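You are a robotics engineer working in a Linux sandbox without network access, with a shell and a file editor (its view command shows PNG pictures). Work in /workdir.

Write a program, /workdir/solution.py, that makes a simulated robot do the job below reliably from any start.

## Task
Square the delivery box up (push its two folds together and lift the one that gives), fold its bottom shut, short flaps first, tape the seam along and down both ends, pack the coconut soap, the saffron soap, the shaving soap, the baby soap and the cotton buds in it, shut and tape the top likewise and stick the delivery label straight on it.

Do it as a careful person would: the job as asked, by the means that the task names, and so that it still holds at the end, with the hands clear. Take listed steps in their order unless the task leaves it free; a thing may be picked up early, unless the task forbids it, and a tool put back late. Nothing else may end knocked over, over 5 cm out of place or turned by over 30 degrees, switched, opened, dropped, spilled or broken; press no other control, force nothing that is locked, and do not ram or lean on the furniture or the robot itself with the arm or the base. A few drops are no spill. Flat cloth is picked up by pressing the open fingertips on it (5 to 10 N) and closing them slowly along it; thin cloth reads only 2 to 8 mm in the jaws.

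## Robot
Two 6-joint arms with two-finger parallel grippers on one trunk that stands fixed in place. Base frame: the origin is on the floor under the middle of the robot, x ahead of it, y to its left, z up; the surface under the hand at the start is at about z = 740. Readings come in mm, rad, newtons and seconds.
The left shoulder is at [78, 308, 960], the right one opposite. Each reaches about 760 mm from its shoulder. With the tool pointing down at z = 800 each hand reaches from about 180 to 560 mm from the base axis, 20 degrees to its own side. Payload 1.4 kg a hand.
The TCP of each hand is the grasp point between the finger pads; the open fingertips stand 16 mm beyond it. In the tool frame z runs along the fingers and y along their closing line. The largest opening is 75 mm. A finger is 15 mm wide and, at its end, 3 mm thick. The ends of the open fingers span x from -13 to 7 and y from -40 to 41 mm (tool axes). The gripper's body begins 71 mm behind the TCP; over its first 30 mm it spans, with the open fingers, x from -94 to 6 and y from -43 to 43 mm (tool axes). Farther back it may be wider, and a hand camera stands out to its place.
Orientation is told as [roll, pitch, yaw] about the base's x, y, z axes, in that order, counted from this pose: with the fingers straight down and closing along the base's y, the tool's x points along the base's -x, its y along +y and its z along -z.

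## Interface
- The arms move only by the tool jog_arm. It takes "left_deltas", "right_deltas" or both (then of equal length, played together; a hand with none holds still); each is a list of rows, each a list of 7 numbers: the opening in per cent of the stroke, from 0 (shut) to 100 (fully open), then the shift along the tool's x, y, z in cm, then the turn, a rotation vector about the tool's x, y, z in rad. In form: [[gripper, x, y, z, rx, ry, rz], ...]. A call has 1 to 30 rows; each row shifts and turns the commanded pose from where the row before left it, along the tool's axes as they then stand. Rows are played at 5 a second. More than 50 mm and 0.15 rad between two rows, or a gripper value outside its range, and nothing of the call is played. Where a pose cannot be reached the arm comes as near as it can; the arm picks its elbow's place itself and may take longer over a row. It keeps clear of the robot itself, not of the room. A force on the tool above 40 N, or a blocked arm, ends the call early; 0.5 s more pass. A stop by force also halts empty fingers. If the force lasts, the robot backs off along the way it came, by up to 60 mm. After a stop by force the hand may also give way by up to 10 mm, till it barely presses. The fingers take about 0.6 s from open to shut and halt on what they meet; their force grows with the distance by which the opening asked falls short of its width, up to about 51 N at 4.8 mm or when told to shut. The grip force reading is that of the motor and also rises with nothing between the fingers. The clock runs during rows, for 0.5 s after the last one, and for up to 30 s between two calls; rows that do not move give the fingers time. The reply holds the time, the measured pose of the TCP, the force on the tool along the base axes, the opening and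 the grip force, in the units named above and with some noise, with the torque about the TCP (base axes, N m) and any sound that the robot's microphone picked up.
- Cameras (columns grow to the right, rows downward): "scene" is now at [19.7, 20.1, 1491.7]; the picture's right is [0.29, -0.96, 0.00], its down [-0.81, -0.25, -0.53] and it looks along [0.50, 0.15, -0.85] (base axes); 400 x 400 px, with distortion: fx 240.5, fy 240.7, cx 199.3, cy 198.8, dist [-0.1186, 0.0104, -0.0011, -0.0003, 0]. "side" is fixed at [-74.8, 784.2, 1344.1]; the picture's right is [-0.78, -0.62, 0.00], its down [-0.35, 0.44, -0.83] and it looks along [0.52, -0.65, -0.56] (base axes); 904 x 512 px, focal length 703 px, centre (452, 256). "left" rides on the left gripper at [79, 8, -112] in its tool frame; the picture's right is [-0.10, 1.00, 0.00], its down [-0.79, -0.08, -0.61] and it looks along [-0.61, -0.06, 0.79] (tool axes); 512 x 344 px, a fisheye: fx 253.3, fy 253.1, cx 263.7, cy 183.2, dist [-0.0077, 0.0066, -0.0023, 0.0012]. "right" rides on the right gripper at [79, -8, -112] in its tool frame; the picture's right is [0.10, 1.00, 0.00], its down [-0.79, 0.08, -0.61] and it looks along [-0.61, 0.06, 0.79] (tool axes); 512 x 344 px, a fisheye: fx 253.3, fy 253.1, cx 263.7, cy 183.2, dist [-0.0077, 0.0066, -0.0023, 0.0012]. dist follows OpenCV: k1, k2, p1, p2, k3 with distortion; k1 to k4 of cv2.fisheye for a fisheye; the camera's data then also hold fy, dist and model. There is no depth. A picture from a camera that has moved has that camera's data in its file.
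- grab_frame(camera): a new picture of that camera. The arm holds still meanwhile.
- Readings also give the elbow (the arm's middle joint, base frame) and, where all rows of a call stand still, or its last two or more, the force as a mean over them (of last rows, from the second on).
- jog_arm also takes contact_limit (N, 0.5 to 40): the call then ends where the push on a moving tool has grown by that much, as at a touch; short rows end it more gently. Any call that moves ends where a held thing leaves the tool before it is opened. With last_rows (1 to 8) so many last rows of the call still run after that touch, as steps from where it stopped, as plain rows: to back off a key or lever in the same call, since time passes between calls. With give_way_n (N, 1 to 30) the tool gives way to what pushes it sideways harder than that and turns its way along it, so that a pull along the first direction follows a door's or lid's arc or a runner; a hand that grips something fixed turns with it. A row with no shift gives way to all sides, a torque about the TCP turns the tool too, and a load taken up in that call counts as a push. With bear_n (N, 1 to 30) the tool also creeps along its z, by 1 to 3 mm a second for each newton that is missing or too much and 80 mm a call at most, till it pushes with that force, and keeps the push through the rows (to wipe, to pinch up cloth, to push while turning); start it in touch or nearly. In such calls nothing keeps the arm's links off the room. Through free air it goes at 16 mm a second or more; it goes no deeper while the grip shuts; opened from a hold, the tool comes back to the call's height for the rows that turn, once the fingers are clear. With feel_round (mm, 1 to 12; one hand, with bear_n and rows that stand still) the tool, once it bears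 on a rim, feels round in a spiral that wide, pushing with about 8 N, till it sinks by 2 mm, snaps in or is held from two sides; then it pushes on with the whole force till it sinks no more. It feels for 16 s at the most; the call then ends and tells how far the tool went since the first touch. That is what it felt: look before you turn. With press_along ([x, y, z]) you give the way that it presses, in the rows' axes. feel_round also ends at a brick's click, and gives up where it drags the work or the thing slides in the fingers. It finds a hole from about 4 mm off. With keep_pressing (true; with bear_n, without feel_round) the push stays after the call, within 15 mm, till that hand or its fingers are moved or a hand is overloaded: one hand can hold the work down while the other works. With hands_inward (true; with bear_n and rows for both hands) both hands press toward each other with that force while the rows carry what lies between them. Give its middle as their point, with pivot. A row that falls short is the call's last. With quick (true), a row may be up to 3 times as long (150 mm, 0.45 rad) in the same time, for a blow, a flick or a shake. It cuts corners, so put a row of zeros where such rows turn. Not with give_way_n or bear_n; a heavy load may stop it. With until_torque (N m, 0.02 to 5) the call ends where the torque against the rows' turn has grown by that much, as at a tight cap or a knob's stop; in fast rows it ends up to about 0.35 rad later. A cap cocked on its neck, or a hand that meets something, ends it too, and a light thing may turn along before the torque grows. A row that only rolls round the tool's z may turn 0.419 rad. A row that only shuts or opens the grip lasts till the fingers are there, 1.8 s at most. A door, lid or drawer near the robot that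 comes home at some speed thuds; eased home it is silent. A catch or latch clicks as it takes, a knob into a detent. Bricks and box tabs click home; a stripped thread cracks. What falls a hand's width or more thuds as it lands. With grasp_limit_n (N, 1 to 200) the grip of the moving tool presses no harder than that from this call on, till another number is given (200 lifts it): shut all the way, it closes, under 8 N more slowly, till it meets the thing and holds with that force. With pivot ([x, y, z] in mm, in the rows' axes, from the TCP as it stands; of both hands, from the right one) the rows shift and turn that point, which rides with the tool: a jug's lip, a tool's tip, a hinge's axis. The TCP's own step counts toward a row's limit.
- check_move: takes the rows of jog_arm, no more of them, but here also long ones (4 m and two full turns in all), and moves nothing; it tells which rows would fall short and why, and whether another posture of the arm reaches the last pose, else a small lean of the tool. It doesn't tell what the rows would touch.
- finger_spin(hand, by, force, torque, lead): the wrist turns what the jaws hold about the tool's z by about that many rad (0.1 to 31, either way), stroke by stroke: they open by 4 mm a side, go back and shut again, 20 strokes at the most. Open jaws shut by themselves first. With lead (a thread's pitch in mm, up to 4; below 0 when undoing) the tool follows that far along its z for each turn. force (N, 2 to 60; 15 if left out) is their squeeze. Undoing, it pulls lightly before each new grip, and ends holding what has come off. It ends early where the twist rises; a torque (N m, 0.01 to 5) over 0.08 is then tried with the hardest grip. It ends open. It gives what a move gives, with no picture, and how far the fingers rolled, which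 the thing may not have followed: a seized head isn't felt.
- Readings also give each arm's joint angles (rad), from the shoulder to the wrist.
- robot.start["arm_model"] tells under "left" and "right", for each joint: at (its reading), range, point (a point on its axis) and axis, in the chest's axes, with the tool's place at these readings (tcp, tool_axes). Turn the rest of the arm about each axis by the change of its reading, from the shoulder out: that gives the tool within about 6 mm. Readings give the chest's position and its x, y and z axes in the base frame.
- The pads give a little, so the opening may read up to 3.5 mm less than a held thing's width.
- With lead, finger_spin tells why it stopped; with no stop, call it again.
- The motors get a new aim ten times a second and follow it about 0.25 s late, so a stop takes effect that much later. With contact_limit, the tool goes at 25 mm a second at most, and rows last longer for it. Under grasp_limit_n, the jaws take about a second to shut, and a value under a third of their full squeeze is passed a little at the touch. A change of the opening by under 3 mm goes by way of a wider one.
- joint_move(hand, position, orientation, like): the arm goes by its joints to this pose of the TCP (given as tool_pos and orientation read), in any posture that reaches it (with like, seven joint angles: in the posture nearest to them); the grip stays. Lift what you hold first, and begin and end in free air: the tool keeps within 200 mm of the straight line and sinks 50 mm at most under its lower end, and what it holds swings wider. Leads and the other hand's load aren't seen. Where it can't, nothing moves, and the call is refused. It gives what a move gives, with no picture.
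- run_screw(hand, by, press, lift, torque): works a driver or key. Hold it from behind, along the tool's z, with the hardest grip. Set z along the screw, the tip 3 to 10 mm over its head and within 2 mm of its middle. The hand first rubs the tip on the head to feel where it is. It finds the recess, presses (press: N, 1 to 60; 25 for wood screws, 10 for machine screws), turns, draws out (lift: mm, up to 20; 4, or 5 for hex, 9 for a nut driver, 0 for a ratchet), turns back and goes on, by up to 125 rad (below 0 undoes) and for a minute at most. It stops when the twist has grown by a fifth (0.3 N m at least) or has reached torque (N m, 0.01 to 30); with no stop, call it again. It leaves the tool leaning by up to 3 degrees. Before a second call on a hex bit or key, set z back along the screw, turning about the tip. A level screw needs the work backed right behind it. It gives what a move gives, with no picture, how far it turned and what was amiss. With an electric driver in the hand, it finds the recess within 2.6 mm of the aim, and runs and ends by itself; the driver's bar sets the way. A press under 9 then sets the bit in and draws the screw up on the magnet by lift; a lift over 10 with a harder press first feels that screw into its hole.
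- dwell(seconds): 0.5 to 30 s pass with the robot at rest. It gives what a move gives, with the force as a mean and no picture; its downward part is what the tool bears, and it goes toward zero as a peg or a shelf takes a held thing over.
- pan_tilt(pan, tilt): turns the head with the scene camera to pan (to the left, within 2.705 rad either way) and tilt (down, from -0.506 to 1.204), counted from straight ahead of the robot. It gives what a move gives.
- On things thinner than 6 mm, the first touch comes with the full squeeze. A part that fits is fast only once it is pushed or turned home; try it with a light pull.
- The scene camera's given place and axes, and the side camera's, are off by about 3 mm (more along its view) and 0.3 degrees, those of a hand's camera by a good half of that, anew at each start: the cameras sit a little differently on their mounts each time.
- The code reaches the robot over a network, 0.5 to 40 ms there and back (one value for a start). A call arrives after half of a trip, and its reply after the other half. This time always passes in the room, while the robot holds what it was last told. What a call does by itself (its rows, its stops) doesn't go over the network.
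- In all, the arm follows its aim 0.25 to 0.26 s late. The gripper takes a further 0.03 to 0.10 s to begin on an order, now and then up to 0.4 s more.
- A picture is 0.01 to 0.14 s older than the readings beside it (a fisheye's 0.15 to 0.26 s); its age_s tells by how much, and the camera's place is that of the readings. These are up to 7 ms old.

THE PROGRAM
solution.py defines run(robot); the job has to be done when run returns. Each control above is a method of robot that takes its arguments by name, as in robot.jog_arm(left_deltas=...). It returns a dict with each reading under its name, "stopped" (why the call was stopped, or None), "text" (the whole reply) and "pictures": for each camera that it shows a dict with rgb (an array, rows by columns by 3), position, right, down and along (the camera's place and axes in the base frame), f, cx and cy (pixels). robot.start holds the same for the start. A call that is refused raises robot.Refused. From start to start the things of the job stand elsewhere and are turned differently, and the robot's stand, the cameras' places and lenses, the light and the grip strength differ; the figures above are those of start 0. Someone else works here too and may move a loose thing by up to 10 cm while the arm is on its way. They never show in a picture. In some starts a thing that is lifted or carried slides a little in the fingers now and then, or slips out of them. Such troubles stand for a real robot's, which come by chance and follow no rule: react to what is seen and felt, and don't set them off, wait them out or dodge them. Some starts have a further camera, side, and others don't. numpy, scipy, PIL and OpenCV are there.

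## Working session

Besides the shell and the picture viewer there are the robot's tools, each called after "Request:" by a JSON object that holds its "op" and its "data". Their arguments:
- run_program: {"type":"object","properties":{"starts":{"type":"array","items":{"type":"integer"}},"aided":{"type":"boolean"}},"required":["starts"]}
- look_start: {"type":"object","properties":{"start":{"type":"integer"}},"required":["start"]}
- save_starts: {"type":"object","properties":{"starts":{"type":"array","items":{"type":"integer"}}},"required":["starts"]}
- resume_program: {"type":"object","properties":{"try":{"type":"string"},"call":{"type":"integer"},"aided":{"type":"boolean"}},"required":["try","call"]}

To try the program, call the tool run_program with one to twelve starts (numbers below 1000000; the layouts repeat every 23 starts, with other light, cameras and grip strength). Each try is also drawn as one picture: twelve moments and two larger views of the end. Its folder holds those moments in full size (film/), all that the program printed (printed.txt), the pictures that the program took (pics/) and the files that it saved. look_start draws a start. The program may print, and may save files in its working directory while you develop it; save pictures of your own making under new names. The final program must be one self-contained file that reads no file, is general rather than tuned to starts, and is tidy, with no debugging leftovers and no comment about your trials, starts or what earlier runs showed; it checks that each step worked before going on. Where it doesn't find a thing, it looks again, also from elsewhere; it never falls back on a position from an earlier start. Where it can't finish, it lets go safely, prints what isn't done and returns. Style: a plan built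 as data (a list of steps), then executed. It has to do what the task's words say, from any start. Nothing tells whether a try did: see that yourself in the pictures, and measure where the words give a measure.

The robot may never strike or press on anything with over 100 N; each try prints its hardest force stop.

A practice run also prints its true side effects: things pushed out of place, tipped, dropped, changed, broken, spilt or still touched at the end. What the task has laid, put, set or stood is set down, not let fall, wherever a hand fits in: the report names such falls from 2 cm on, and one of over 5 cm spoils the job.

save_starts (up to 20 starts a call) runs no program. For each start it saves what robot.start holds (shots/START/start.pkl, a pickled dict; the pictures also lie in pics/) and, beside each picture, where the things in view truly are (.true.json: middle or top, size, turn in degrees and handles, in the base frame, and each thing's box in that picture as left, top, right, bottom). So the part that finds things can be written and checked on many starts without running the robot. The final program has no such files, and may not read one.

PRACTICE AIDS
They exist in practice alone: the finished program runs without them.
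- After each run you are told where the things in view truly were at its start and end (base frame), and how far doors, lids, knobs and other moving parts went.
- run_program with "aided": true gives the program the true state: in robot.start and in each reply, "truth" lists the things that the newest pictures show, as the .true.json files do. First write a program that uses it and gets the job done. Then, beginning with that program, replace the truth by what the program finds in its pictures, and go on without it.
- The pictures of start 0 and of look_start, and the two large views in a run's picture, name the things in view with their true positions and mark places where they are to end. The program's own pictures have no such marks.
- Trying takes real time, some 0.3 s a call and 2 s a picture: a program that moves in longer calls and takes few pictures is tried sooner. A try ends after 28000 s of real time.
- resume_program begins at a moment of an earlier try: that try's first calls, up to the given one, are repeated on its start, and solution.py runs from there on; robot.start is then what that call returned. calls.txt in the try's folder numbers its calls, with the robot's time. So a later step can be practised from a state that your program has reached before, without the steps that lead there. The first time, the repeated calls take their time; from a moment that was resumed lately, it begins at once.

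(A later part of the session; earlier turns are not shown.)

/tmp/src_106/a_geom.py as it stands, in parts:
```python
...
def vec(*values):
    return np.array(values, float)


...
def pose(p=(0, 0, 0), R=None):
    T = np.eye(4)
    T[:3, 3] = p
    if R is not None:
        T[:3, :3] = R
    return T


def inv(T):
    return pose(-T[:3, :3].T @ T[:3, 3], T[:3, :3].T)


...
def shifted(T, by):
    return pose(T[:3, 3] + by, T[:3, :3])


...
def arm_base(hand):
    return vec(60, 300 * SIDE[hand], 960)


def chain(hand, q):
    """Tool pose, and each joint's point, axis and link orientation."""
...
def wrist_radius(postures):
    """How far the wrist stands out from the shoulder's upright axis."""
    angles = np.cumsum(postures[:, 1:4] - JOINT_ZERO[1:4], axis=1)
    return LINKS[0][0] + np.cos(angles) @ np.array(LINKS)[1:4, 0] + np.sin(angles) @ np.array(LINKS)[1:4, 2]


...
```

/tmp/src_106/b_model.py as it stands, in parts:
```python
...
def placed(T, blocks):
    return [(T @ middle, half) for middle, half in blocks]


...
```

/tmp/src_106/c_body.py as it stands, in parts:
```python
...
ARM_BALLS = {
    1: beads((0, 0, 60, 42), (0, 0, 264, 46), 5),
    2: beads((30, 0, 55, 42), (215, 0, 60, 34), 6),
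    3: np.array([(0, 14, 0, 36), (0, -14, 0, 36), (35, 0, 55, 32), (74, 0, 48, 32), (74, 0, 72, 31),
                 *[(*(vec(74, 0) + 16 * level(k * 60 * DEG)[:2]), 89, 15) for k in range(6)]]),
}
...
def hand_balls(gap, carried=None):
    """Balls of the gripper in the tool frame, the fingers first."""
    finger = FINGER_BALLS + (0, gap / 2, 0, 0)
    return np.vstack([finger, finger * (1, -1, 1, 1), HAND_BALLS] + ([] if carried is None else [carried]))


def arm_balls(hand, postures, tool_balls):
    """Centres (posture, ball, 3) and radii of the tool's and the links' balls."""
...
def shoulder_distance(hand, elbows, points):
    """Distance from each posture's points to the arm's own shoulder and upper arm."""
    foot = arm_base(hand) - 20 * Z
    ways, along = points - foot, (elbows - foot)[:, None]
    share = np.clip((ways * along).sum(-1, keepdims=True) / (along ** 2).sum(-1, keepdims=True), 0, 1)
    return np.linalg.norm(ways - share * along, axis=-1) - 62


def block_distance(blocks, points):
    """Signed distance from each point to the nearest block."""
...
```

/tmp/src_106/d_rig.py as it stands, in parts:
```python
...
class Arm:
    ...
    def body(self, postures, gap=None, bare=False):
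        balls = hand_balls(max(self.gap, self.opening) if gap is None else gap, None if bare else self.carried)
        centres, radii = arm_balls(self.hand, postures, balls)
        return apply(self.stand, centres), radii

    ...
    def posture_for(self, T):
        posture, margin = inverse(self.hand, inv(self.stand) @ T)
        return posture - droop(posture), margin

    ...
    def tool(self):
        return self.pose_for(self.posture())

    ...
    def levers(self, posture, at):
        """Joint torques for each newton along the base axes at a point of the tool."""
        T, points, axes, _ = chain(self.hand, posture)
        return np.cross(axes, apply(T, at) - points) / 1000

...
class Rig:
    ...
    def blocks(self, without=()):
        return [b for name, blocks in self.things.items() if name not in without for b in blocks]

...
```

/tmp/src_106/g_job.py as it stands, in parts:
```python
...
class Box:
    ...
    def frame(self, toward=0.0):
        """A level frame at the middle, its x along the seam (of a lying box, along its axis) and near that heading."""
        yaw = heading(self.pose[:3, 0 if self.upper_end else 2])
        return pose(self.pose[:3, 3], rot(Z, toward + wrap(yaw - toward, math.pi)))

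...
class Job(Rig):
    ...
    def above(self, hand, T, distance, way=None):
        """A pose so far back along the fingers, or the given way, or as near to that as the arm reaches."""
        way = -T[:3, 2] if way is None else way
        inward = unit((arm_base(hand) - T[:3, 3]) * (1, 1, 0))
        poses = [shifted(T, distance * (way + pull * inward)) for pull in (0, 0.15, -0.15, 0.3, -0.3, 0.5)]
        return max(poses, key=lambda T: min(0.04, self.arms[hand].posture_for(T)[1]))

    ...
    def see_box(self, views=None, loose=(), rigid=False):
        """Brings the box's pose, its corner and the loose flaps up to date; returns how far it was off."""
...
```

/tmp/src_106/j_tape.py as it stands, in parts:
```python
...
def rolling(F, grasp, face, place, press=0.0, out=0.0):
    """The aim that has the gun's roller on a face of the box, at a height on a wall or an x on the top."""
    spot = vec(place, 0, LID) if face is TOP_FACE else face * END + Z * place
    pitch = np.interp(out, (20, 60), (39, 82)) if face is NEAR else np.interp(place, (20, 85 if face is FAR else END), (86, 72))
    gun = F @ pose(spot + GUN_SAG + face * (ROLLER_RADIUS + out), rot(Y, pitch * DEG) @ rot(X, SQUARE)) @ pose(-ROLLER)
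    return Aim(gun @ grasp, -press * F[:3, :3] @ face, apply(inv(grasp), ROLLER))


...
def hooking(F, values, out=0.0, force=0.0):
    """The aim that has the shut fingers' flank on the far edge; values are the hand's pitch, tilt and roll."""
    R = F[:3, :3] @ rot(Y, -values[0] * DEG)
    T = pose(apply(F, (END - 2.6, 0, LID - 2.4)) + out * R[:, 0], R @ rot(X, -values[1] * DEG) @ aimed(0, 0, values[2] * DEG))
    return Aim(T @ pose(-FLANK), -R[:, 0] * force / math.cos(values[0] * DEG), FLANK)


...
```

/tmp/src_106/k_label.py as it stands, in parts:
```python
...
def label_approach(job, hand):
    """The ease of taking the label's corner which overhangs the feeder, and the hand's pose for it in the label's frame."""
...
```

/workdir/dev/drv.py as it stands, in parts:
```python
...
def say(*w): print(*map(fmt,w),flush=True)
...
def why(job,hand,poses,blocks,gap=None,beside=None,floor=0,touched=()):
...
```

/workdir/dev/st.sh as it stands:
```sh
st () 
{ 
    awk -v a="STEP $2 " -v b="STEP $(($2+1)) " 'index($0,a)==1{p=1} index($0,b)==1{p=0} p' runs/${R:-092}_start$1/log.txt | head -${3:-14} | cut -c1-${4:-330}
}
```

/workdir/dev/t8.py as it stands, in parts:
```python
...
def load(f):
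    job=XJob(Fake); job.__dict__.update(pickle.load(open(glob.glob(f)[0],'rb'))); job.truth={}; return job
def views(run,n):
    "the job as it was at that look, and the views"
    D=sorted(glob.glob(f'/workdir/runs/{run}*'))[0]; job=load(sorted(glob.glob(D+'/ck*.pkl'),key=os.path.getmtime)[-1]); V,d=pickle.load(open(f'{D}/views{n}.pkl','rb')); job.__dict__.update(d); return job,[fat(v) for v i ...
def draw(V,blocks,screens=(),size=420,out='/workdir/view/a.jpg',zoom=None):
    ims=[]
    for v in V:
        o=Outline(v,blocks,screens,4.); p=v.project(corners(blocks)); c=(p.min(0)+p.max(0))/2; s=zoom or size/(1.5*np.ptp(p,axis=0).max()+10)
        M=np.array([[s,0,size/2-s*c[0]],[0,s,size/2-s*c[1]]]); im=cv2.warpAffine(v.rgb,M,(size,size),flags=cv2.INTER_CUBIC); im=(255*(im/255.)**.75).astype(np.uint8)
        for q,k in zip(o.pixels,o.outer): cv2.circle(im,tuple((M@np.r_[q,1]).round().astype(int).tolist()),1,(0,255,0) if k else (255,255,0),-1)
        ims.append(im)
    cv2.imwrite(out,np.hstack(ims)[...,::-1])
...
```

View /workdir/view/a.jpg

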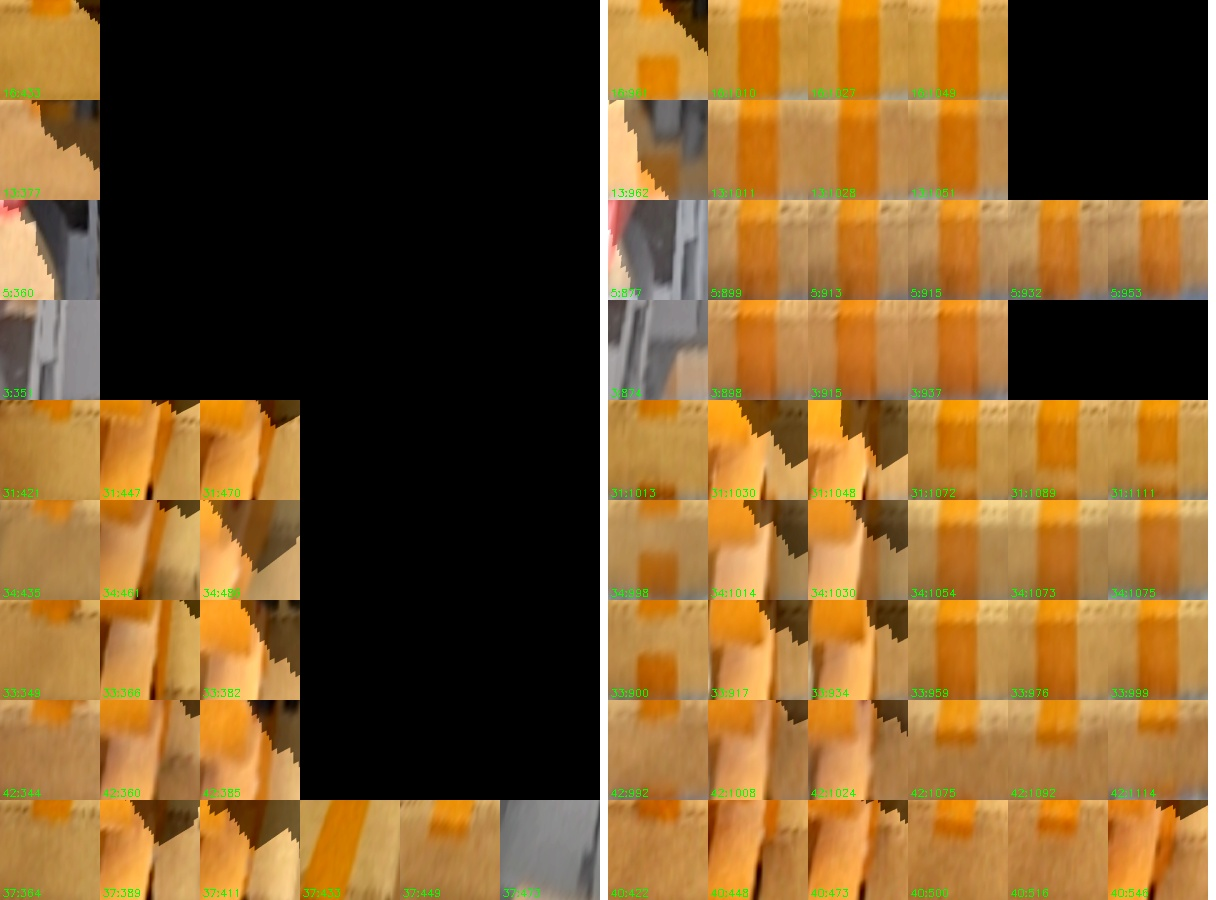

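```bash
cd /workdir && . dev/st.sh; for s in 31 34 38 41; do echo "== $s"; grep "station taping" runs/106_start$s/log.txt; R=106 st $s 7 24 260 | grep -v "cpu\|gun lean\|gun gap\| gun 0.*<\|STEP"; R=106 st $s 8 5 200| grep -v "STEP"; done
```

```text
== 31
   64 station taping 0.64 [416 123 -1.5] 
   265 close look gun 0.74 (2.9 0.01) | err [2 2] 1 
   270 close look gun 0.65 (1.3 0.01) | err [3 1] 1 
   275 close look gun 0.64 (1.0 0.01) | err [2 0] 2 
   283 box 0.85 [0 -2 -1 87] | err [3 -1 1] f=53 r=88 b=53 l=88 c=88 
   283 hold gun 0.59 [0.50 0.21 -3.0] [-0.69 2.0 -0.50] [0.30 0.84 0.84] 
   283 helper 30 [-19 42 -83] | 10:1 | 11:1 | 10:1 | 17:2 | 30:2 | 31:2 | 41:2 | 47:2 | 45:2 | 47:2 | missed 1 
   310 box 0.76 [19 3 -1 87] | err [2 1 1] f=53 r=89 b=53 l=89 c=87 
   310 hold gun 0.56 [0.43 0.09 2.2] [0.70 0.98 -0.78] [0.12 1.0 1.1] 
   310 helper 33 [-19 42 -83] | S | 13:1 | 12:1 | 15:2 | 14:2 | 30:2 | 32:2 | 45:3 | S | missed 0 
   336 box 0.60 [15 3 0 87] | err [20 1 -13] f=53 r=89 b=53 l=89 c=87 
   336 hold gun 0.62 [-0.20 0.10 0.48] [1.1 -0.40 -0.34] [0.00 0.86 1.5] 
   336 helper 40 [-65 -5.6 42] 
   336 TROUBLE the right hand cannot reach its goal tape_flaps_shut:322 travel:360 
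== 34
   63 station taping 1.7 [440 110 -2.0] 
   246 close look gun 0.83 (3.1 0.00) | err [4 4] 1 
   251 close look gun 0.75 (2.3 0.00) | err [4 2] 1 
   256 close look gun 0.60 (1.9 0.00) | err [4 0] 1 
   265 box 0.88 [-2 -1 0 87] | err [0 -1 1] f=53 r=88 b=53 l=88 c=88 
   265 hold gun 0.38 [-0.37 -0.19 0.08] [-1.0 -1.5 -2.2] [0.29 0.75 -0.56] 
   265 helper 34 [-19 42 -83] | 12:1 | 12:1 | 13:1 | 17:1 | 28:1 | 33:2 | 40:2 | 45:2 | 48:2 | 48:2 | missed 1 
   287 box 0.78 [1 2 -1 87] | err [3 1 1] f=53 r=88 b=53 l=88 c=88 
   287 hold gun 0.45 [1.8 -0.02 0.99] [0.60 0.93 -0.07] [0.05 1.5 -0.21] 
   287 helper 34 [-19 42 -83] | S | 11:1 | 12:1 | 14:1 | 21:1 | 21:1 | 33:1 | 42:1 | 49:1 | 44:1 | 46:2 | missed 1 
   312 box 0.80 [12 1 -2 87] | err [3 1 1] f=53 r=88 b=53 l=88 c=88 
   312 hold gun 0.54 [-0.28 -0.01 -0.04] [0.04 -0.44 0.18] [-0.06 1.5 0.57] 
   312 helper 34 [-19 42 -83] | S | 9:1 | 8:1 | 13:2 | 17:2 | 30:2 | 36:2 | 42:2 | 48:2 | 45:2 | 48:2 | S | missed 1 
   337 box 0.52 [7 3 -1 87] 
   337 TROUBLE the box does not look as it should tape_flaps_shut:319 ready_to_tape:271 see_box:174 
   347 box 0.70 [3 4 -2 88 57 84 51 81] | err [3 1 1] f=53 r=88 b=52 l=88 c=88 
   364 box 0.81 [-1 -1 -1 88] | err [1 1 1] f=53 r=88 b=52 l=88 c=88 
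== 38
   64 station taping 10 [429 131 0.10] 
   256 close look gun 0.88 (1.3 0.00) | err [-2 1] 0 
   261 close look gun 0.79 (4.8 0.01) | err [1 -3] 1 
   266 close look gun 0.56 (4.8 0.01) | err [5 -1] 1 
   274 box 0.90 [-1 -1 0 88] | err [-2 0 1] f=53 r=88 b=53 l=88 c=89 
   274 hold gun 0.63 [-0.37 0.02 -3.8] [0.26 4.4 0.19] [0.10 -0.33 -0.12] 
   274 helper 31 [-19 42 -83] | 9:1 | 10:1 | 12:2 | 23:2 | 22:2 | 29:2 | 41:2 | 45:2 | 45:2 | 47:2 | missed 1 
   306 box 0.80 [14 -1 0 88] | err [-3 0 1] f=53 r=88 b=53 l=88 c=89 
   306 hold gun 0.66 [0.50 -0.45 5.6] [0.13 -0.31 -2.4] [0.04 1.4 -0.21] 
   306 helper 34 [-19 42 -83] | S | 11:1 | 12:1 | 13:1 | 18:1 | 22:1 | 38:1 | 39:1 | 43:1 | 51:1 | 48:1 | missed 2 
   331 box 0.78 [16 -3 -1 88] | err [3 0 1] f=53 r=88 b=52 l=88 c=89 
   331 hold gun 0.62 [-0.05 -0.16 0.06] [0.67 -0.48 -0.02] [-0.01 1.6 -0.10] 
   331 helper 34 [-19 42 -83] 
   331 TROUBLE the right hand cannot reach its goal tape_end:302 up_the_far_end:312 travel:360 | S 
   340 box 0.72 [-7 0 0 89 54 81 51 27] | err [-1 0 1] f=53 r=88 b=52 l=88 c=89 
   346 box 0.75 [-1 0 0 89] | err [-2 0 1] f=53 r=88 b=52 l=88 c=89 
   346 hold gun 0.50 [0.21 -0.19 -2.9] [-0.91 -0.61 0.47] [-0.59 0.98 0.45] 
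   346 helper 33 [-19 42 -83] | 9:1 | 12:2 | 16:2 | 18:2 | 22:2 | 34:3 | 44:3 | S | missed 0 
   367 box 0.67 [9 2 1 89] | err [23 2 -14] f=53 r=88 b=52 l=88 c=89 
   367 hold gun 0.57 [3.2 0.12 -2.7] [0.71 1.7 -0.44] [0.63 0.34 -0.24] 
   367 helper 39 [-65 -5.6 42] 
   367 TROUBLE the right hand cannot reach its goal tape_flaps_shut:322 travel:360 
== 41
   63 station taping 7.1 [414 129 -0.52] 
   285 close look gun 0.86 (5.4 0.02) | err [2 4] 2 
   290 close look gun 0.77 (0.67 0.00) | err [1 4] 2 
   295 close look gun 0.55 (3.3 0.01) | err [3 1] 2 
   303 box 0.89 [-1 -1 0 88] | err [1 0 1] f=53 r=88 b=53 l=88 c=88 
   303 hold gun 0.72 [2.1 -0.89 -1.6] [-1.0 4.4 -1.0] [-0.40 0.92 -0.92] 
   303 helper 27 [-19 42 -83] | 9:1 | 10:1 | 18:1 | 19:1 | 21:1 | 38:1 | 39:1 | 47:2 | 47:2 | 45:2 | S | missed 1 
   331 box 0.52 [5 1 1 88] 
   331 TROUBLE the box does not look as it should tape_end:299 ready_to_tape:271 see_box:174 
   340 box 0.67 [-2 1 0 89 54 84 54 -6] | err [2 1 1] f=53 r=88 b=52 l=88 c=89 
   347 box 0.79 [0 -1 0 89] | err [3 1 1] f=53 r=88 b=52 l=88 c=89 
   347 hold gun 0.75 [0.65 -0.56 -0.47] [-0.80 0.49 0.38] [-0.41 1.3 -0.89] 
   347 helper 27 [-19 42 -83] | 9:1 | 9:1 | 15:1 | 15:1 | 28:1 | 38:1 | 38:1 | 44:1 | 47:2 | 47:2 | missed 1 
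   375 box 0.77 [18 -3 1 89] | err [3 -1 1] f=53 r=88 b=52 l=88 c=89 
   375 hold gun 0.73 [0.06 -0.18 0.89] [-0.08 0.20 -0.22] [-0.21 0.13 -0.56] 
   375 helper 31 [-19 42 -83] | S | 6:1 | 9:2 | 12:2 | 20:2 | 31:2 | 34:2 | 42:2 | 45:2 | 44:2 | 49:2 | missed 1 
   402 box 0.78 [22 1 1 89] | err [5 2 1] f=53 r=87 b=52 l=87 c=90 
   402 hold gun 0.71 [-0.03 -0.15 0.50] [0.53 -0.25 -0.05] [-0.15 -0.12 -0.53] 
   402 helper 34 [-19 42 -83] 
   402 TROUBLE the right hand cannot reach its goal tape_end:302 up_the_far_end:312 travel:360 | S 
   411 box 0.68 [-17 -5 -2 91 51 81 48 -6] | err [1 1 1] f=51 r=87 b=51 l=87 c=90 
   419 box 0.77 [2 1 0 91] | err [3 1 1] f=51 r=87 b=51 l=87 c=90 
   447 box 0.79 [16 -1 3 91] | err [2 0 1] f=51 r=87 b=51 l=87 c=90 
   447 hold gun 0.65 [0.64 -0.10 1.7] [1.7 -0.05 -0.59] [0.14 0.05 -1.1] 
   447 helper 40 [-65 -5.6 42] 
   447 TROUBLE the right hand cannot reach its goal tape_flaps_shut:322 travel:360 | S 
```

```bash
cd /workdir && . dev/st.sh; for s in 35 37 40 43 32 30 33 42; do echo -n "$s: "; R=106 st $s 7 200 900 | grep "helper" | head -1 | cut -c1-160 | tr -d '\n'; R=106 st $s 8 2 60 | tail -1; done; for s in 31 34 35 38 41 42; do echo -n "top $s: "; R=106 st $s 21 200 900 | grep "helper" | head -1 | cut -c1-160| tr -d '\n'; R=106 st $s 22 2 60 | tail -1; done;  for s in 16 13 5 2 3 4 9 18 7 10; do echo -n "$s: "; R=092 st $s 7 200 900 | grep "helper" | head -1 | cut -c1-160| tr -d '\n';  R=092 st $s 8 2 60 | tail -1;done; grep -n "GUN_LYING =\|^GUN =\|GUN = " -A6 src/b_model.py src/f_things.py | cut -c1-220 | head -30
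```

```text
35:    227 helper 33 [-19 42 -83] | 8:1 | 8:1 | 22:2 | 20:2 | 22:2 | 35:3 | 39:3 | S | missed 0    252 box 0.58 [8 5 4 89] | err [22 2 -12] f=53 r=88 b=53 l
37:    280 helper 34 [-19 42 -83] | 2:1 | 8:2 | 18:2 | 23:2 | 30:3 | 37:3 | missed 0    298 box 0.83 [1 0 -2 88] | err [3 -2 1] f=53 r=88 b=53 l=
40:    320 helper 31 [-19 42 -83] | 9:1 | 9:1 | 13:2 | 19:2 | 22:2 | 34:3 | 36:3 | missed 0    348 box 0.84 [17 0 -1 88] | err [1 0 1] f=53 r=88 b=53 l=
43:    240 helper 33 [-19 42 -83] | 10:1 | 11:1 | 14:2 | 17:2 | 31:2 | 34:3 | 42:3 | S | missed 0    266 box 0.57 [5 3 4 90] | err [19 -2 -11] f=53 r=87 b=52 
32:    294 helper 34 [-19 42 -83] | 4:1 | 6:1 | 15:2 | 19:2 | 33:3 | 33:3 | 37:3 | missed 0    314 box 0.79 [2 1 -1 88] | err [3 0 1] f=53 r=88 b=53 l=8
30:    281 helper 33 [-19 42 -83] | 8:1 | 8:1 | 13:2 | 25:2 | 30:2 | 34:2 | 42:3 | missed 0    301 box 0.85 [2 1 1 89] | err [2 0 1] f=53 r=88 b=53 l=88
33:    266 helper 34 [-19 42 -83] | 6:1 | 8:1 | 14:2 | 22:2 | 30:2 | 34:2 | 41:3 | missed 0    285 box 0.79 [4 1 0 88] | err [2 -1 1] f=53 r=88 b=53 l=8
42:    257 helper 31 [-19 42 -83] | 9:1 | 11:2 | 12:2 | 19:2 | 32:3 | 34:3 | 42:3 | missed 0    277 box 0.83 [1 3 1 90] | err [0 5 1] f=53 r=88 b=53 l=88
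top 31:    927 helper 26 [-43 30 -74] | 10:1 | 11:1 | 17:2 | 24:2 | 36:3 | missed 0    945 box 0.76 [17 -11 -2 90] | err [1 0 0] f=53 r=87 b=51 
top 34:    911 helper 29 [-38 39 -74] | 10:1 | 9:1 | 13:2 | 23:2 | 31:2 | 38:3 | missed 0    930 box 0.81 [7 -5 -1 90] | err [2 1 0] f=53 r=87 b=50 c=
top 35:    900 helper 29 [-38 39 -74] | 13:1 | 11:1 | 15:1 | 21:1 | 37:2 | 37:2 | 45:2 | 62:2 | 58:2 | 58:2 | missed 1    964 box 0.81 [2 -1 0 89] | err [0 -2 0] f=52 r=87 b=48 c=
top 38:    989 helper 26 [-38 39 -74] | 14:1 | 11:2 | 17:2 | 17:2 | 25:2 | 35:3 | missed 0    1013 box 0.82 [19 -9 -2 91] | err [3 0 0] f=51 b=53 l=87 
top 41:    1115 helper 25 [-6.4 30 41] | 9:1 | 11:2 | 15:2 | 26:2 | 28:2 | 38:3 | missed 0    1141 box 0.78 [14 -2 2 90] | err [-1 1 0] f=49 r=87 b=52 
top 42:    874 helper 25 [-38 39 -74] | 12:1 | 10:1 | 15:1 | 19:1 | 35:2 | 34:2 | 41:2 | 44:2 | 59:2 | 58:2 | missed 1    923 box 0.79 [5 -3 3 89] | err [-2 2 -1] f=48 b=50 l=87 c
16:    350 helper 33 [-19 42 -83] | wall 2    371 box 0.90 [4 -7 -1 90] | err [-1 -1 1] f=52 r=87 b=52 
13:    294 helper 34 [-19 42 -83] | wall 2    315 box 0.88 [1 -12 0 89] | err [-2 0 1] f=53 r=88 b=52 l
5:    275 helper 33 [-1.4 32 41] | wall 1    297 box 0.79 [3 -20 0 89] | err [-3 -1 1] f=52 r=87 b=52 
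2:    269 helper 34 [-19 42 -83] | wall 2    290 box 0.79 [2 -15 1 88] | err [3 -1 1] f=53 r=89 b=53 l
3:    266 helper 33 [-19 42 -83] | wall 2    287 box 0.83 [4 -12 0 89] | err [2 0 1] f=53 r=88 b=53 l=
4:    215 helper 28 [-19 42 -83] | wall 2    235 box 0.80 [3 -8 0 88] | err [2 0 1] f=53 r=88 b=53 l=8
9:    325 helper 34 [-19 42 -83] | wall 2    346 box 0.81 [4 -9 1 88] | err [3 0 1] f=53 r=89 b=53 l=8
18:    303 helper 27 [-19 42 -83] | wall 2    324 box 0.88 [3 -12 1 88] | err [0 1 1] f=53 r=89 b=53 l=
7:    272 helper 34 [-19 42 -83] | wall 2    293 box 0.81 [5 -8 0 88] | err [2 0 1] f=53 r=88 b=53 l=8
10:    223 helper 34 [-19 42 -83] | wall 2    244 box 0.79 [4 -14 1 88] | err [2 -2 1] f=53 r=89 b=53 l
src/f_things.py:18:GUN_LYING = pose((0, 0, 29))
src/f_things.py-19-GUN_RED = [block(HERE, (-151, -27.5, -14), (-20, -7.5, 14.5))] + disc(pose((38, 8, 0)), 36.5, 24.5, 25.5)
src/f_things.py-20-GUN_SOLID = [block(HERE, (-152, -29, -15), (-19, -6, 15)), block(HERE, (-17, -32, -29), (93, 38, 27)),
src/f_things.py-21-             block(HERE, (8, -47, -29), (68, 63, 27)), block(HERE, (90, -63, -29), (154, -15, 27))]
src/f_things.py-22-
src/f_things.py-23-
src/f_things.py-24-class Kind:
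```

```bash
cd /workdir && cat > /tmp/v.py <<'E'
from t8 import *
job,V=views('106_start31',336)
G=placed(job.arms['right'].tool()@inv(job.held['right'][1]),KINDS['gun'].solid)
draw(V,job.box.blocks,size=400)
E
dev/py /tmp/v.py
```

```text
(no output)
```

View /workdir/view/a.jpg

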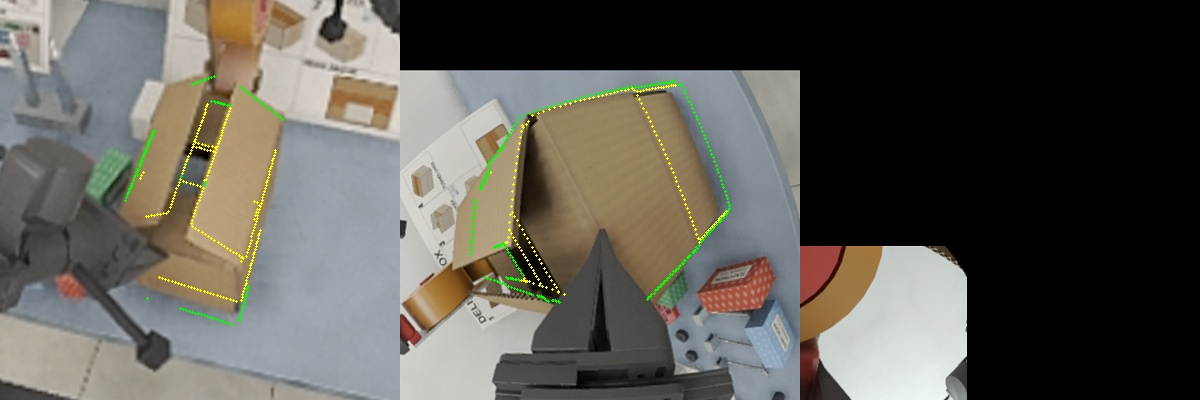

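```bash
cd /workdir && cat src/c_body.py | sed -n 5,72p; cat > /tmp/v.py <<'E'
from t8 import *
job,V=views('106_start43',335)
job.see_box(V[:2],rigid=True); F=job.box.frame(); g=GUN_GRASP
R,L=job.arms['right'],job.arms['left']
for st in (SWUNG_BACK,(45,0,7)):
  for out in (25,0):
    c,r=R.body(R.posture_for(rolling(F@AGAINST_SWERVE,g,NEAR,*st).pose)[0]); q=L.posture_for(hooking(F,vec(34,4.8,-28),out).pose)[0]; d,s=L.body(q,0)
    D=cdist(c[0],d[0])-r[:,None]-s; i,j=np.unravel_index(D.argmin(),D.shape); say(st,out,D.min(),i,len(r),c[0][i],r[i],j,len(s),d[0][j],s[j],q)
    for n,B in job.things.items():
        e=block_distance(B,d[0])-s
        if e.min()<40: say('  ',n,e.min(),e.argmin())
    links=sum(len(b) for b in ARM_BALLS.values()); say('  sh',(shoulder_distance('left',d[:,4-links],d[:,:-links])-s[:-links]).min(),links)
E
dev/py /tmp/v.py; sed -n 336,343p runs/106_start43/calls.txt
```

```text
# ----------------------------------------------------------------------------------------------


def beads(start, end, count):
    return np.linspace(start, end, count)


ARM_BALLS = {
    1: beads((0, 0, 60, 42), (0, 0, 264, 46), 5),
    2: beads((30, 0, 55, 42), (215, 0, 60, 34), 6),
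    3: np.array([(0, 14, 0, 36), (0, -14, 0, 36), (35, 0, 55, 32), (74, 0, 48, 32), (74, 0, 72, 31),
                 *[(*(vec(74, 0) + 16 * level(k * 60 * DEG)[:2]), 89, 15) for k in range(6)]]),
}
HAND_BALLS = np.vstack([
    beads((-44, 0, -118, 35), (-44, 0, -175, 36), 3),
    *[beads((x, -31, -86, 16), (x, 31, -86, 16), 4) for x in (-81, -56, -32, -7)],
    beads((0, 0, -130, 8), (64, 0, -124, 9), 5), (85, 8, -120, 17), (85, -8, -120, 17),
])
FINGER_BALLS = np.vstack([
    (-4, 0, 13, 3), (4, 0, 13, 3), (3, 1, 5, 4), (-7, 1, 5, 4), beads((2, 2, -4, 5), (-12, 2, -4, 5), 2),
    beads((1, 3, -15, 6), (-18, 3, -15, 6), 3), beads((0, 5, -28, 7), (-28, 5, -28, 7), 3),
    beads((-2, 8, -42, 9), (-41, 8, -42, 9), 3), beads((-5, 14, -59, 13), (-78, 14, -64, 13), 4),
])


def turns(axis, angles):
    K = np.cross(np.eye(3), axis)
    return np.eye(3) + np.sin(angles)[:, None, None] * K + (1 - np.cos(angles))[:, None, None] * (K @ K)


def hand_balls(gap, carried=None):
    """Balls of the gripper in the tool frame, the fingers first."""
    finger = FINGER_BALLS + (0, gap / 2, 0, 0)
    return np.vstack([finger, finger * (1, -1, 1, 1), HAND_BALLS] + ([] if carried is None else [carried]))


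def arm_balls(hand, postures, tool_balls):
    """Centres (posture, ball, 3) and radii of the tool's and the links' balls."""
    angles = np.atleast_2d(postures) - JOINT_ZERO
    p, R = np.tile(arm_base(hand), (len(angles), 1)), np.eye(3)
    centres = []
    for joint, (axis, link) in enumerate(zip(JOINT_AXES, LINKS)):
        R = R @ turns(axis, angles[:, joint])
        if joint in ARM_BALLS:
            centres.append(p[:, None] + ARM_BALLS[joint][:, :3] @ R.transpose(0, 2, 1))
        p = p + R @ link
    centres.insert(0, p[:, None] + tool_balls[:, :3] @ (R @ TOOL_IN_WRIST).transpose(0, 2, 1))
    return np.concatenate(centres, 1), np.concatenate([tool_balls[:, 3]] + [b[:, 3] for b in ARM_BALLS.values()])


def shoulder_distance(hand, elbows, points):
    """Distance from each posture's points to the arm's own shoulder and upper arm."""
    foot = arm_base(hand) - 20 * Z
    ways, along = points - foot, (elbows - foot)[:, None]
    share = np.clip((ways * along).sum(-1, keepdims=True) / (along ** 2).sum(-1, keepdims=True), 0, 1)
    return np.linalg.norm(ways - share * along, axis=-1) - 62


def block_distance(blocks, points):
    """Signed distance from each point to the nearest block."""
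    nearest = np.full(points.shape[:-1], np.inf)
    for T, half in blocks:
        out = np.abs((points - T[:3, 3]) @ T[:3, :3]) - half
        beyond = np.maximum(out, 0)
        distance = np.sqrt(np.einsum("...i,...i", beyond, beyond))
        inside = np.maximum(np.maximum(out[..., 0], out[..., 1]), out[..., 2])
        nearest = np.minimum(nearest, distance + np.minimum(inside, 0))
    return nearest
   335 box 0.78 [0 0 0 90]
| err [2 0 1] f=90 b=90 l=90 c=88
(30 0 60) 25 56 65 196 [251 101 1184] 13 69 86 [281 206 1205] 42 [-0.42 0.71 1.2 0.65 0.09 -0.75]
   box 25 4
  sh 200 22
(30 0 60) 0 41 135 196 [343 67 996] 13 62 86 [407 59 966] 17 [-0.44 0.63 1.4 0.55 0.10 -0.76]
   box -0.35 4
  sh 204 22
(45 0 7) 25 80 19 196 [189 124 1069] 3.0 67 86 [209 239 1123] 45 [-0.42 0.71 1.2 0.65 0.09 -0.75]
   box 25 4
  sh 200 22
(45 0 7) 0 61 168 196 [324 70 931] 13 62 86 [407 59 966] 17 [-0.44 0.63 1.4 0.55 0.10 -0.76]
   box -0.35 4
  sh 204 22
336 601.5 s joint_move
337 602.4 s joint_move
338 603.2 s joint_move
339 607.4 s jog_arm
340 608.2 s joint_move
341 609.0 s joint_move
342 609.8 s joint_move
343 612.5 s jog_arm
```

```bash
cd /workdir && cat > /tmp/v.py <<'E'
from t8 import *
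import k_label
for D in ['106_start32','106_start35','106_start34','106_start33','106_start30','092_start5','092_start2','106_start31']:
    job=load(f'/workdir/runs/{D}/ck27.pkl'); job.note=lambda *a:0
    e,ap=label_approach(job,'right'); el=label_approach(job,'left')[0]; A=job.arms['right']; up=np.sign(ap[2,1])
    J=lambda g:job.places['feeder']@LABEL_ON_FEEDER@ap@pose((0,up*g/2,0))
    q=A.posture_for(J(36))[0]; T,P,ax,_=chain('right',q); Jac=np.c_[A.levers(q,vec(0,0,0)),ax]; W=np.linalg.inv(Jac)[:3]
    look=job.above('right',J(0),80); ql=A.posture_for(look)[0]
    def sh(q,g):
        d,s=A.body(q,g); return (shoulder_distance('right',d[:,4-22],d[:,:-22])-s[:-22]).min()
    say(D,job.places['feeder'],e,'left',el,'q',q,'wr',wrist_radius(q[None]),'N/Nm',np.linalg.norm(W,axis=0),why(job,'right',[J(36)],job.blocks(['feeder']),36),sh(q,36),'| look',ql,wrist_radius(ql[None]),why(job,'right',[look],job.blocks(['feeder']),75),sh(ql,75))
E
dev/py /tmp/v.py; grep -n "def wrist_radius" -A8 src/*.py | cut -c1-200;  grep -n "^def inverse" -A32 src/a_geom.py | cut -c1-200
```

```text
106_start32 <314 -307 -24> 9.0 left 6.5 q [-0.69 0.13 2.6 0.48 0.78 -0.06] wr [204] N/Nm [4.9 5.5 4.4 7.5 0.27 6.9] r 24:trunk/63 21 | look [-1.0 0.11 2.4 1.00 0.72 -0.49] [219] r 6:trunk/34 8.0
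106_start35 <314 -183 -0> 8.9 left 7.1 q [-0.12 0.13 2.6 0.16 0.76 0.32] wr [213] N/Nm [4.7 5.7 4.4 7.7 0.95 6.4] r 25:trunk/63 41 | look [-0.45 0.02 2.5 0.74 0.77 -0.14] [209] r 48:trunk/34 5.8
106_start34 <314 -283 0> 9.4 left 6.6 q [-0.55 0.30 2.4 0.68 0.76 -0.28] wr [245] N/Nm [4.1 4.6 4.6 6.1 0.89 5.5] r 25:trunk/63 40 | look [-0.80 0.30 2.2 1.1 0.68 -0.60] [268] r 44:q4 45
106_start33 <309 -257 -11> 8.9 left 6.7 q [-0.42 0.19 2.5 0.39 0.77 0.05] wr [224] N/Nm [4.5 5.2 4.4 7.1 0.07 6.2] r 26:trunk/63 20 | look [-0.72 0.14 2.4 0.91 0.73 -0.35] [233] r 26:trunk/34 7.5
106_start30 <306 -325 18> 9.6 left 6.4 q [-0.57 0.53 2.1 1.0 0.65 -0.69] wr [299] N/Nm [3.3 4.0 5.0 4.7 1.6 3.7] r 29:trunk/63 85 | look [-0.74 0.58 1.8 1.4 0.56 -0.87] [340] r 16:q4 100
092_start5 <224 -145 1> -2.8 left 1.8 q [0.26 0.14 2.6 0.53 0.73 -0.13] wr [202] N/Nm [4.9 5.4 4.4 7.1 0.54 6.6] r -7:trunk/1 -0.46 | look [-0.04 0.11 2.4 1.0 0.66 -0.51] [220] r 27:trunk/1 7.2
092_start2 <267 -279 0> 8.8 left 6.6 q [-0.61 0.32 2.4 0.81 0.71 -0.53] wr [229] N/Nm [4.4 4.7 4.5 5.8 1.7 5.3] r 25:trunk/63 12 | look [-0.85 0.34 2.2 1.2 0.60 -0.80] [264] r 20:trunk/34 42
106_start31 <364 -335 -0> 9.7 left 6.3 q [-0.57 0.57 2.0 0.84 0.75 -0.30] wr [335] N/Nm [3.0 3.9 5.2 5.0 0.69 4.0] r 44:trunk/63 92 | look [-0.76 0.59 1.7 1.2 0.70 -0.54] [357] r 33:q4 88
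src/a_geom.py:137:def wrist_radius(postures):
src/a_geom.py-138-    """How far the wrist stands out from the shoulder's upright axis."""
src/a_geom.py-139-    angles = np.cumsum(postures[:, 1:4] - JOINT_ZERO[1:4], axis=1)
src/a_geom.py-140-    return LINKS[0][0] + np.cos(angles) @ np.array(LINKS)[1:4, 0] + np.sin(angles) @ np.array(LINKS)[1:4, 2]
src/a_geom.py-141-
src/a_geom.py-142-
src/a_geom.py-143-def inverse(hand, T):
src/a_geom.py-144-    """Joint angles for a tool pose, and their least margin to a limit (below 0: out of reach)."""
src/a_geom.py-145-    R = T[:3, :3] @ TOOL_IN_WRIST.T
143:def inverse(hand, T):
144-    """Joint angles for a tool pose, and their least margin to a limit (below 0: out of reach)."""
145-    R = T[:3, :3] @ TOOL_IN_WRIST.T
146-    wrist = T[:3, 3] - R @ LINKS[5] - arm_base(hand)
147-    q1 = heading(wrist)
148-    M = rot(Z, -q1) @ R
149-    pitch = math.atan2(-M[2, 0], M[0, 0])
150-    q5 = math.asin(max(-1.0, min(1.0, M[1, 0])))
151-    q6 = math.atan2(-M[1, 2], M[1, 1])
152-    out = math.hypot(wrist[0], wrist[1]) - LINKS[0][0] - LINKS[3][0] * math.cos(pitch)
153-    up = wrist[2] + LINKS[3][0] * math.sin(pitch)
154-    upper, fore, span = LINKS[1][2], math.hypot(LINKS[2][0], LINKS[2][2]), math.hypot(out, up)
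155-    bend = math.acos(max(-1.0, min(1.0, (span ** 2 - upper ** 2 - fore ** 2) / (2 * upper * fore))))
156-    q2 = math.atan2(out, up) - math.atan2(fore * math.sin(bend), upper + fore * math.cos(bend))
157-    q3 = bend + math.atan2(LINKS[2][2], LINKS[2][0])
158-    q = vec(q1, q2, q3, wrap(pitch - q2 - q3 + math.pi / 2), q5, q6)
159-    margin = min((q - JOINT_LOW).min(), (JOINT_HIGH - q).min(), (upper + fore - 3 - span) / 100,
160-                 (math.hypot(*wrist[:2]) - 80) / 100)
161-    return q, margin
162-
163-
164-# ----------------------------------------------------------------------------------------------
165-# Cameras
166-# ----------------------------------------------------------------------------------------------
167-
168-class View:
169-    """A picture with its lens and its camera's pose."""
170-
171-    def __init__(self, data):
172-        self.rgb = np.asarray(data["rgb"])
173-        self.height, self.width = self.rgb.shape[:2]
174-        axes = np.column_stack([data["right"], data["down"], data["along"]])
175-        self.pose = pose(data["position"], Rotation.from_matrix(axes).as_matrix())
```

```bash
cd /workdir && cat > /tmp/v.py <<'E'
from t8 import *
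import k_label
for D in ['106_start32','106_start35','106_start34','106_start33','092_start2']:
    job=load(f'/workdir/runs/{D}/ck27.pkl'); job.note=lambda *a:0
    e,ap=label_approach(job,'right'); A=job.arms['right']; up=np.sign(ap[2,1])
    J=lambda g:job.places['feeder']@LABEL_ON_FEEDER@ap@pose((0,up*g/2,0))
    o=[]
    for T,g in ((J(36),36),(shifted(J(0),100*Z),0),(job.above('right',J(0),80),75)):
        q=A.posture_for(T)[0]; d,s=arm_balls('right',q,hand_balls(g)); d=d[0]-arm_base('right'); h=np.linalg.norm(d[:64,:2],axis=1)-s[:64]; i=h.argmin()
        c,_=arm_balls('right',q,hand_balls(g)); sh=(shoulder_distance('right',c[:,4-22],c[:,:-22])-s[:-22])[0]
        o+=[h.min(),i,d[i],'sh',sh.min(),sh.argmin(),'|']
    say(D,*o,A.zeros/DEG)
say(JOINT_LOW,JOINT_HIGH,arm_base('right'))
E
dev/py /tmp/v.py; ls runs/106_start32/film | head -20; dev/py - <<'E'
import cv2,glob
im=cv2.imread('/workdir/start0/pics/000_side.png'); print(im.shape); cv2.imwrite('/workdir/view/a.jpg',im)
E
```

```text
106_start32 60 63 [71 -31 -48] sh 2.9 63 | 59 63 [64 -40 39] sh -0.77 63 | 68 62 [36 -77 8.0] sh -0.22 62 | [-0.06 1.1 -0.29 5.0 -0.27 2.5]
106_start35 91 63 [99 44 -54] sh 34 63 | 84 63 [96 32 33] sh 26 63 | 61 63 [75 -21 -9.0] sh -2.2 63 | [0.04 1.8 -0.04 1.3 0.71 1.2]
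106_start34 94 62 [100 -48 -38] sh 31 62 | 97 62 [98 -59 50] sh 23 62 | 120 62 [77 -112 6.8] sh 40 62 | [0.04 1.2 0.00 2.5 1.3 -1.5]
106_start33 84 63 [100 -11 -52] sh 27 63 | 82 63 [96 -22 36] sh 19 63 | 81 62 [76 -62 5.0] sh 12 62 | [0.21 1.1 -0.08 -1.8 -0.02 -0.84]
092_start2 79 62 [70 -66 -41] sh 18 62 | 87 62 [69 -78 47] sh 13 62 | 128 62 [56 -134 3.4] sh 48 62 | [0.54 1.1 0.07 -0.26 -1.4 -3.5]
[-2.6 -1.5 0.04 -1.5 -1.5 -2.1] [2.6 2.1 3.1 1.5 1.5 2.1] [60 -300 960]
00_0s.png
01_176s.png
02_589s.png
03_726s.png
04_1056s.png
05_1228s.png
06_1372s.png
07_1636s.png
08_1797s.png
09_1895s.png
10_1982s.png
11_2025s.png
(512, 904, 3)
```

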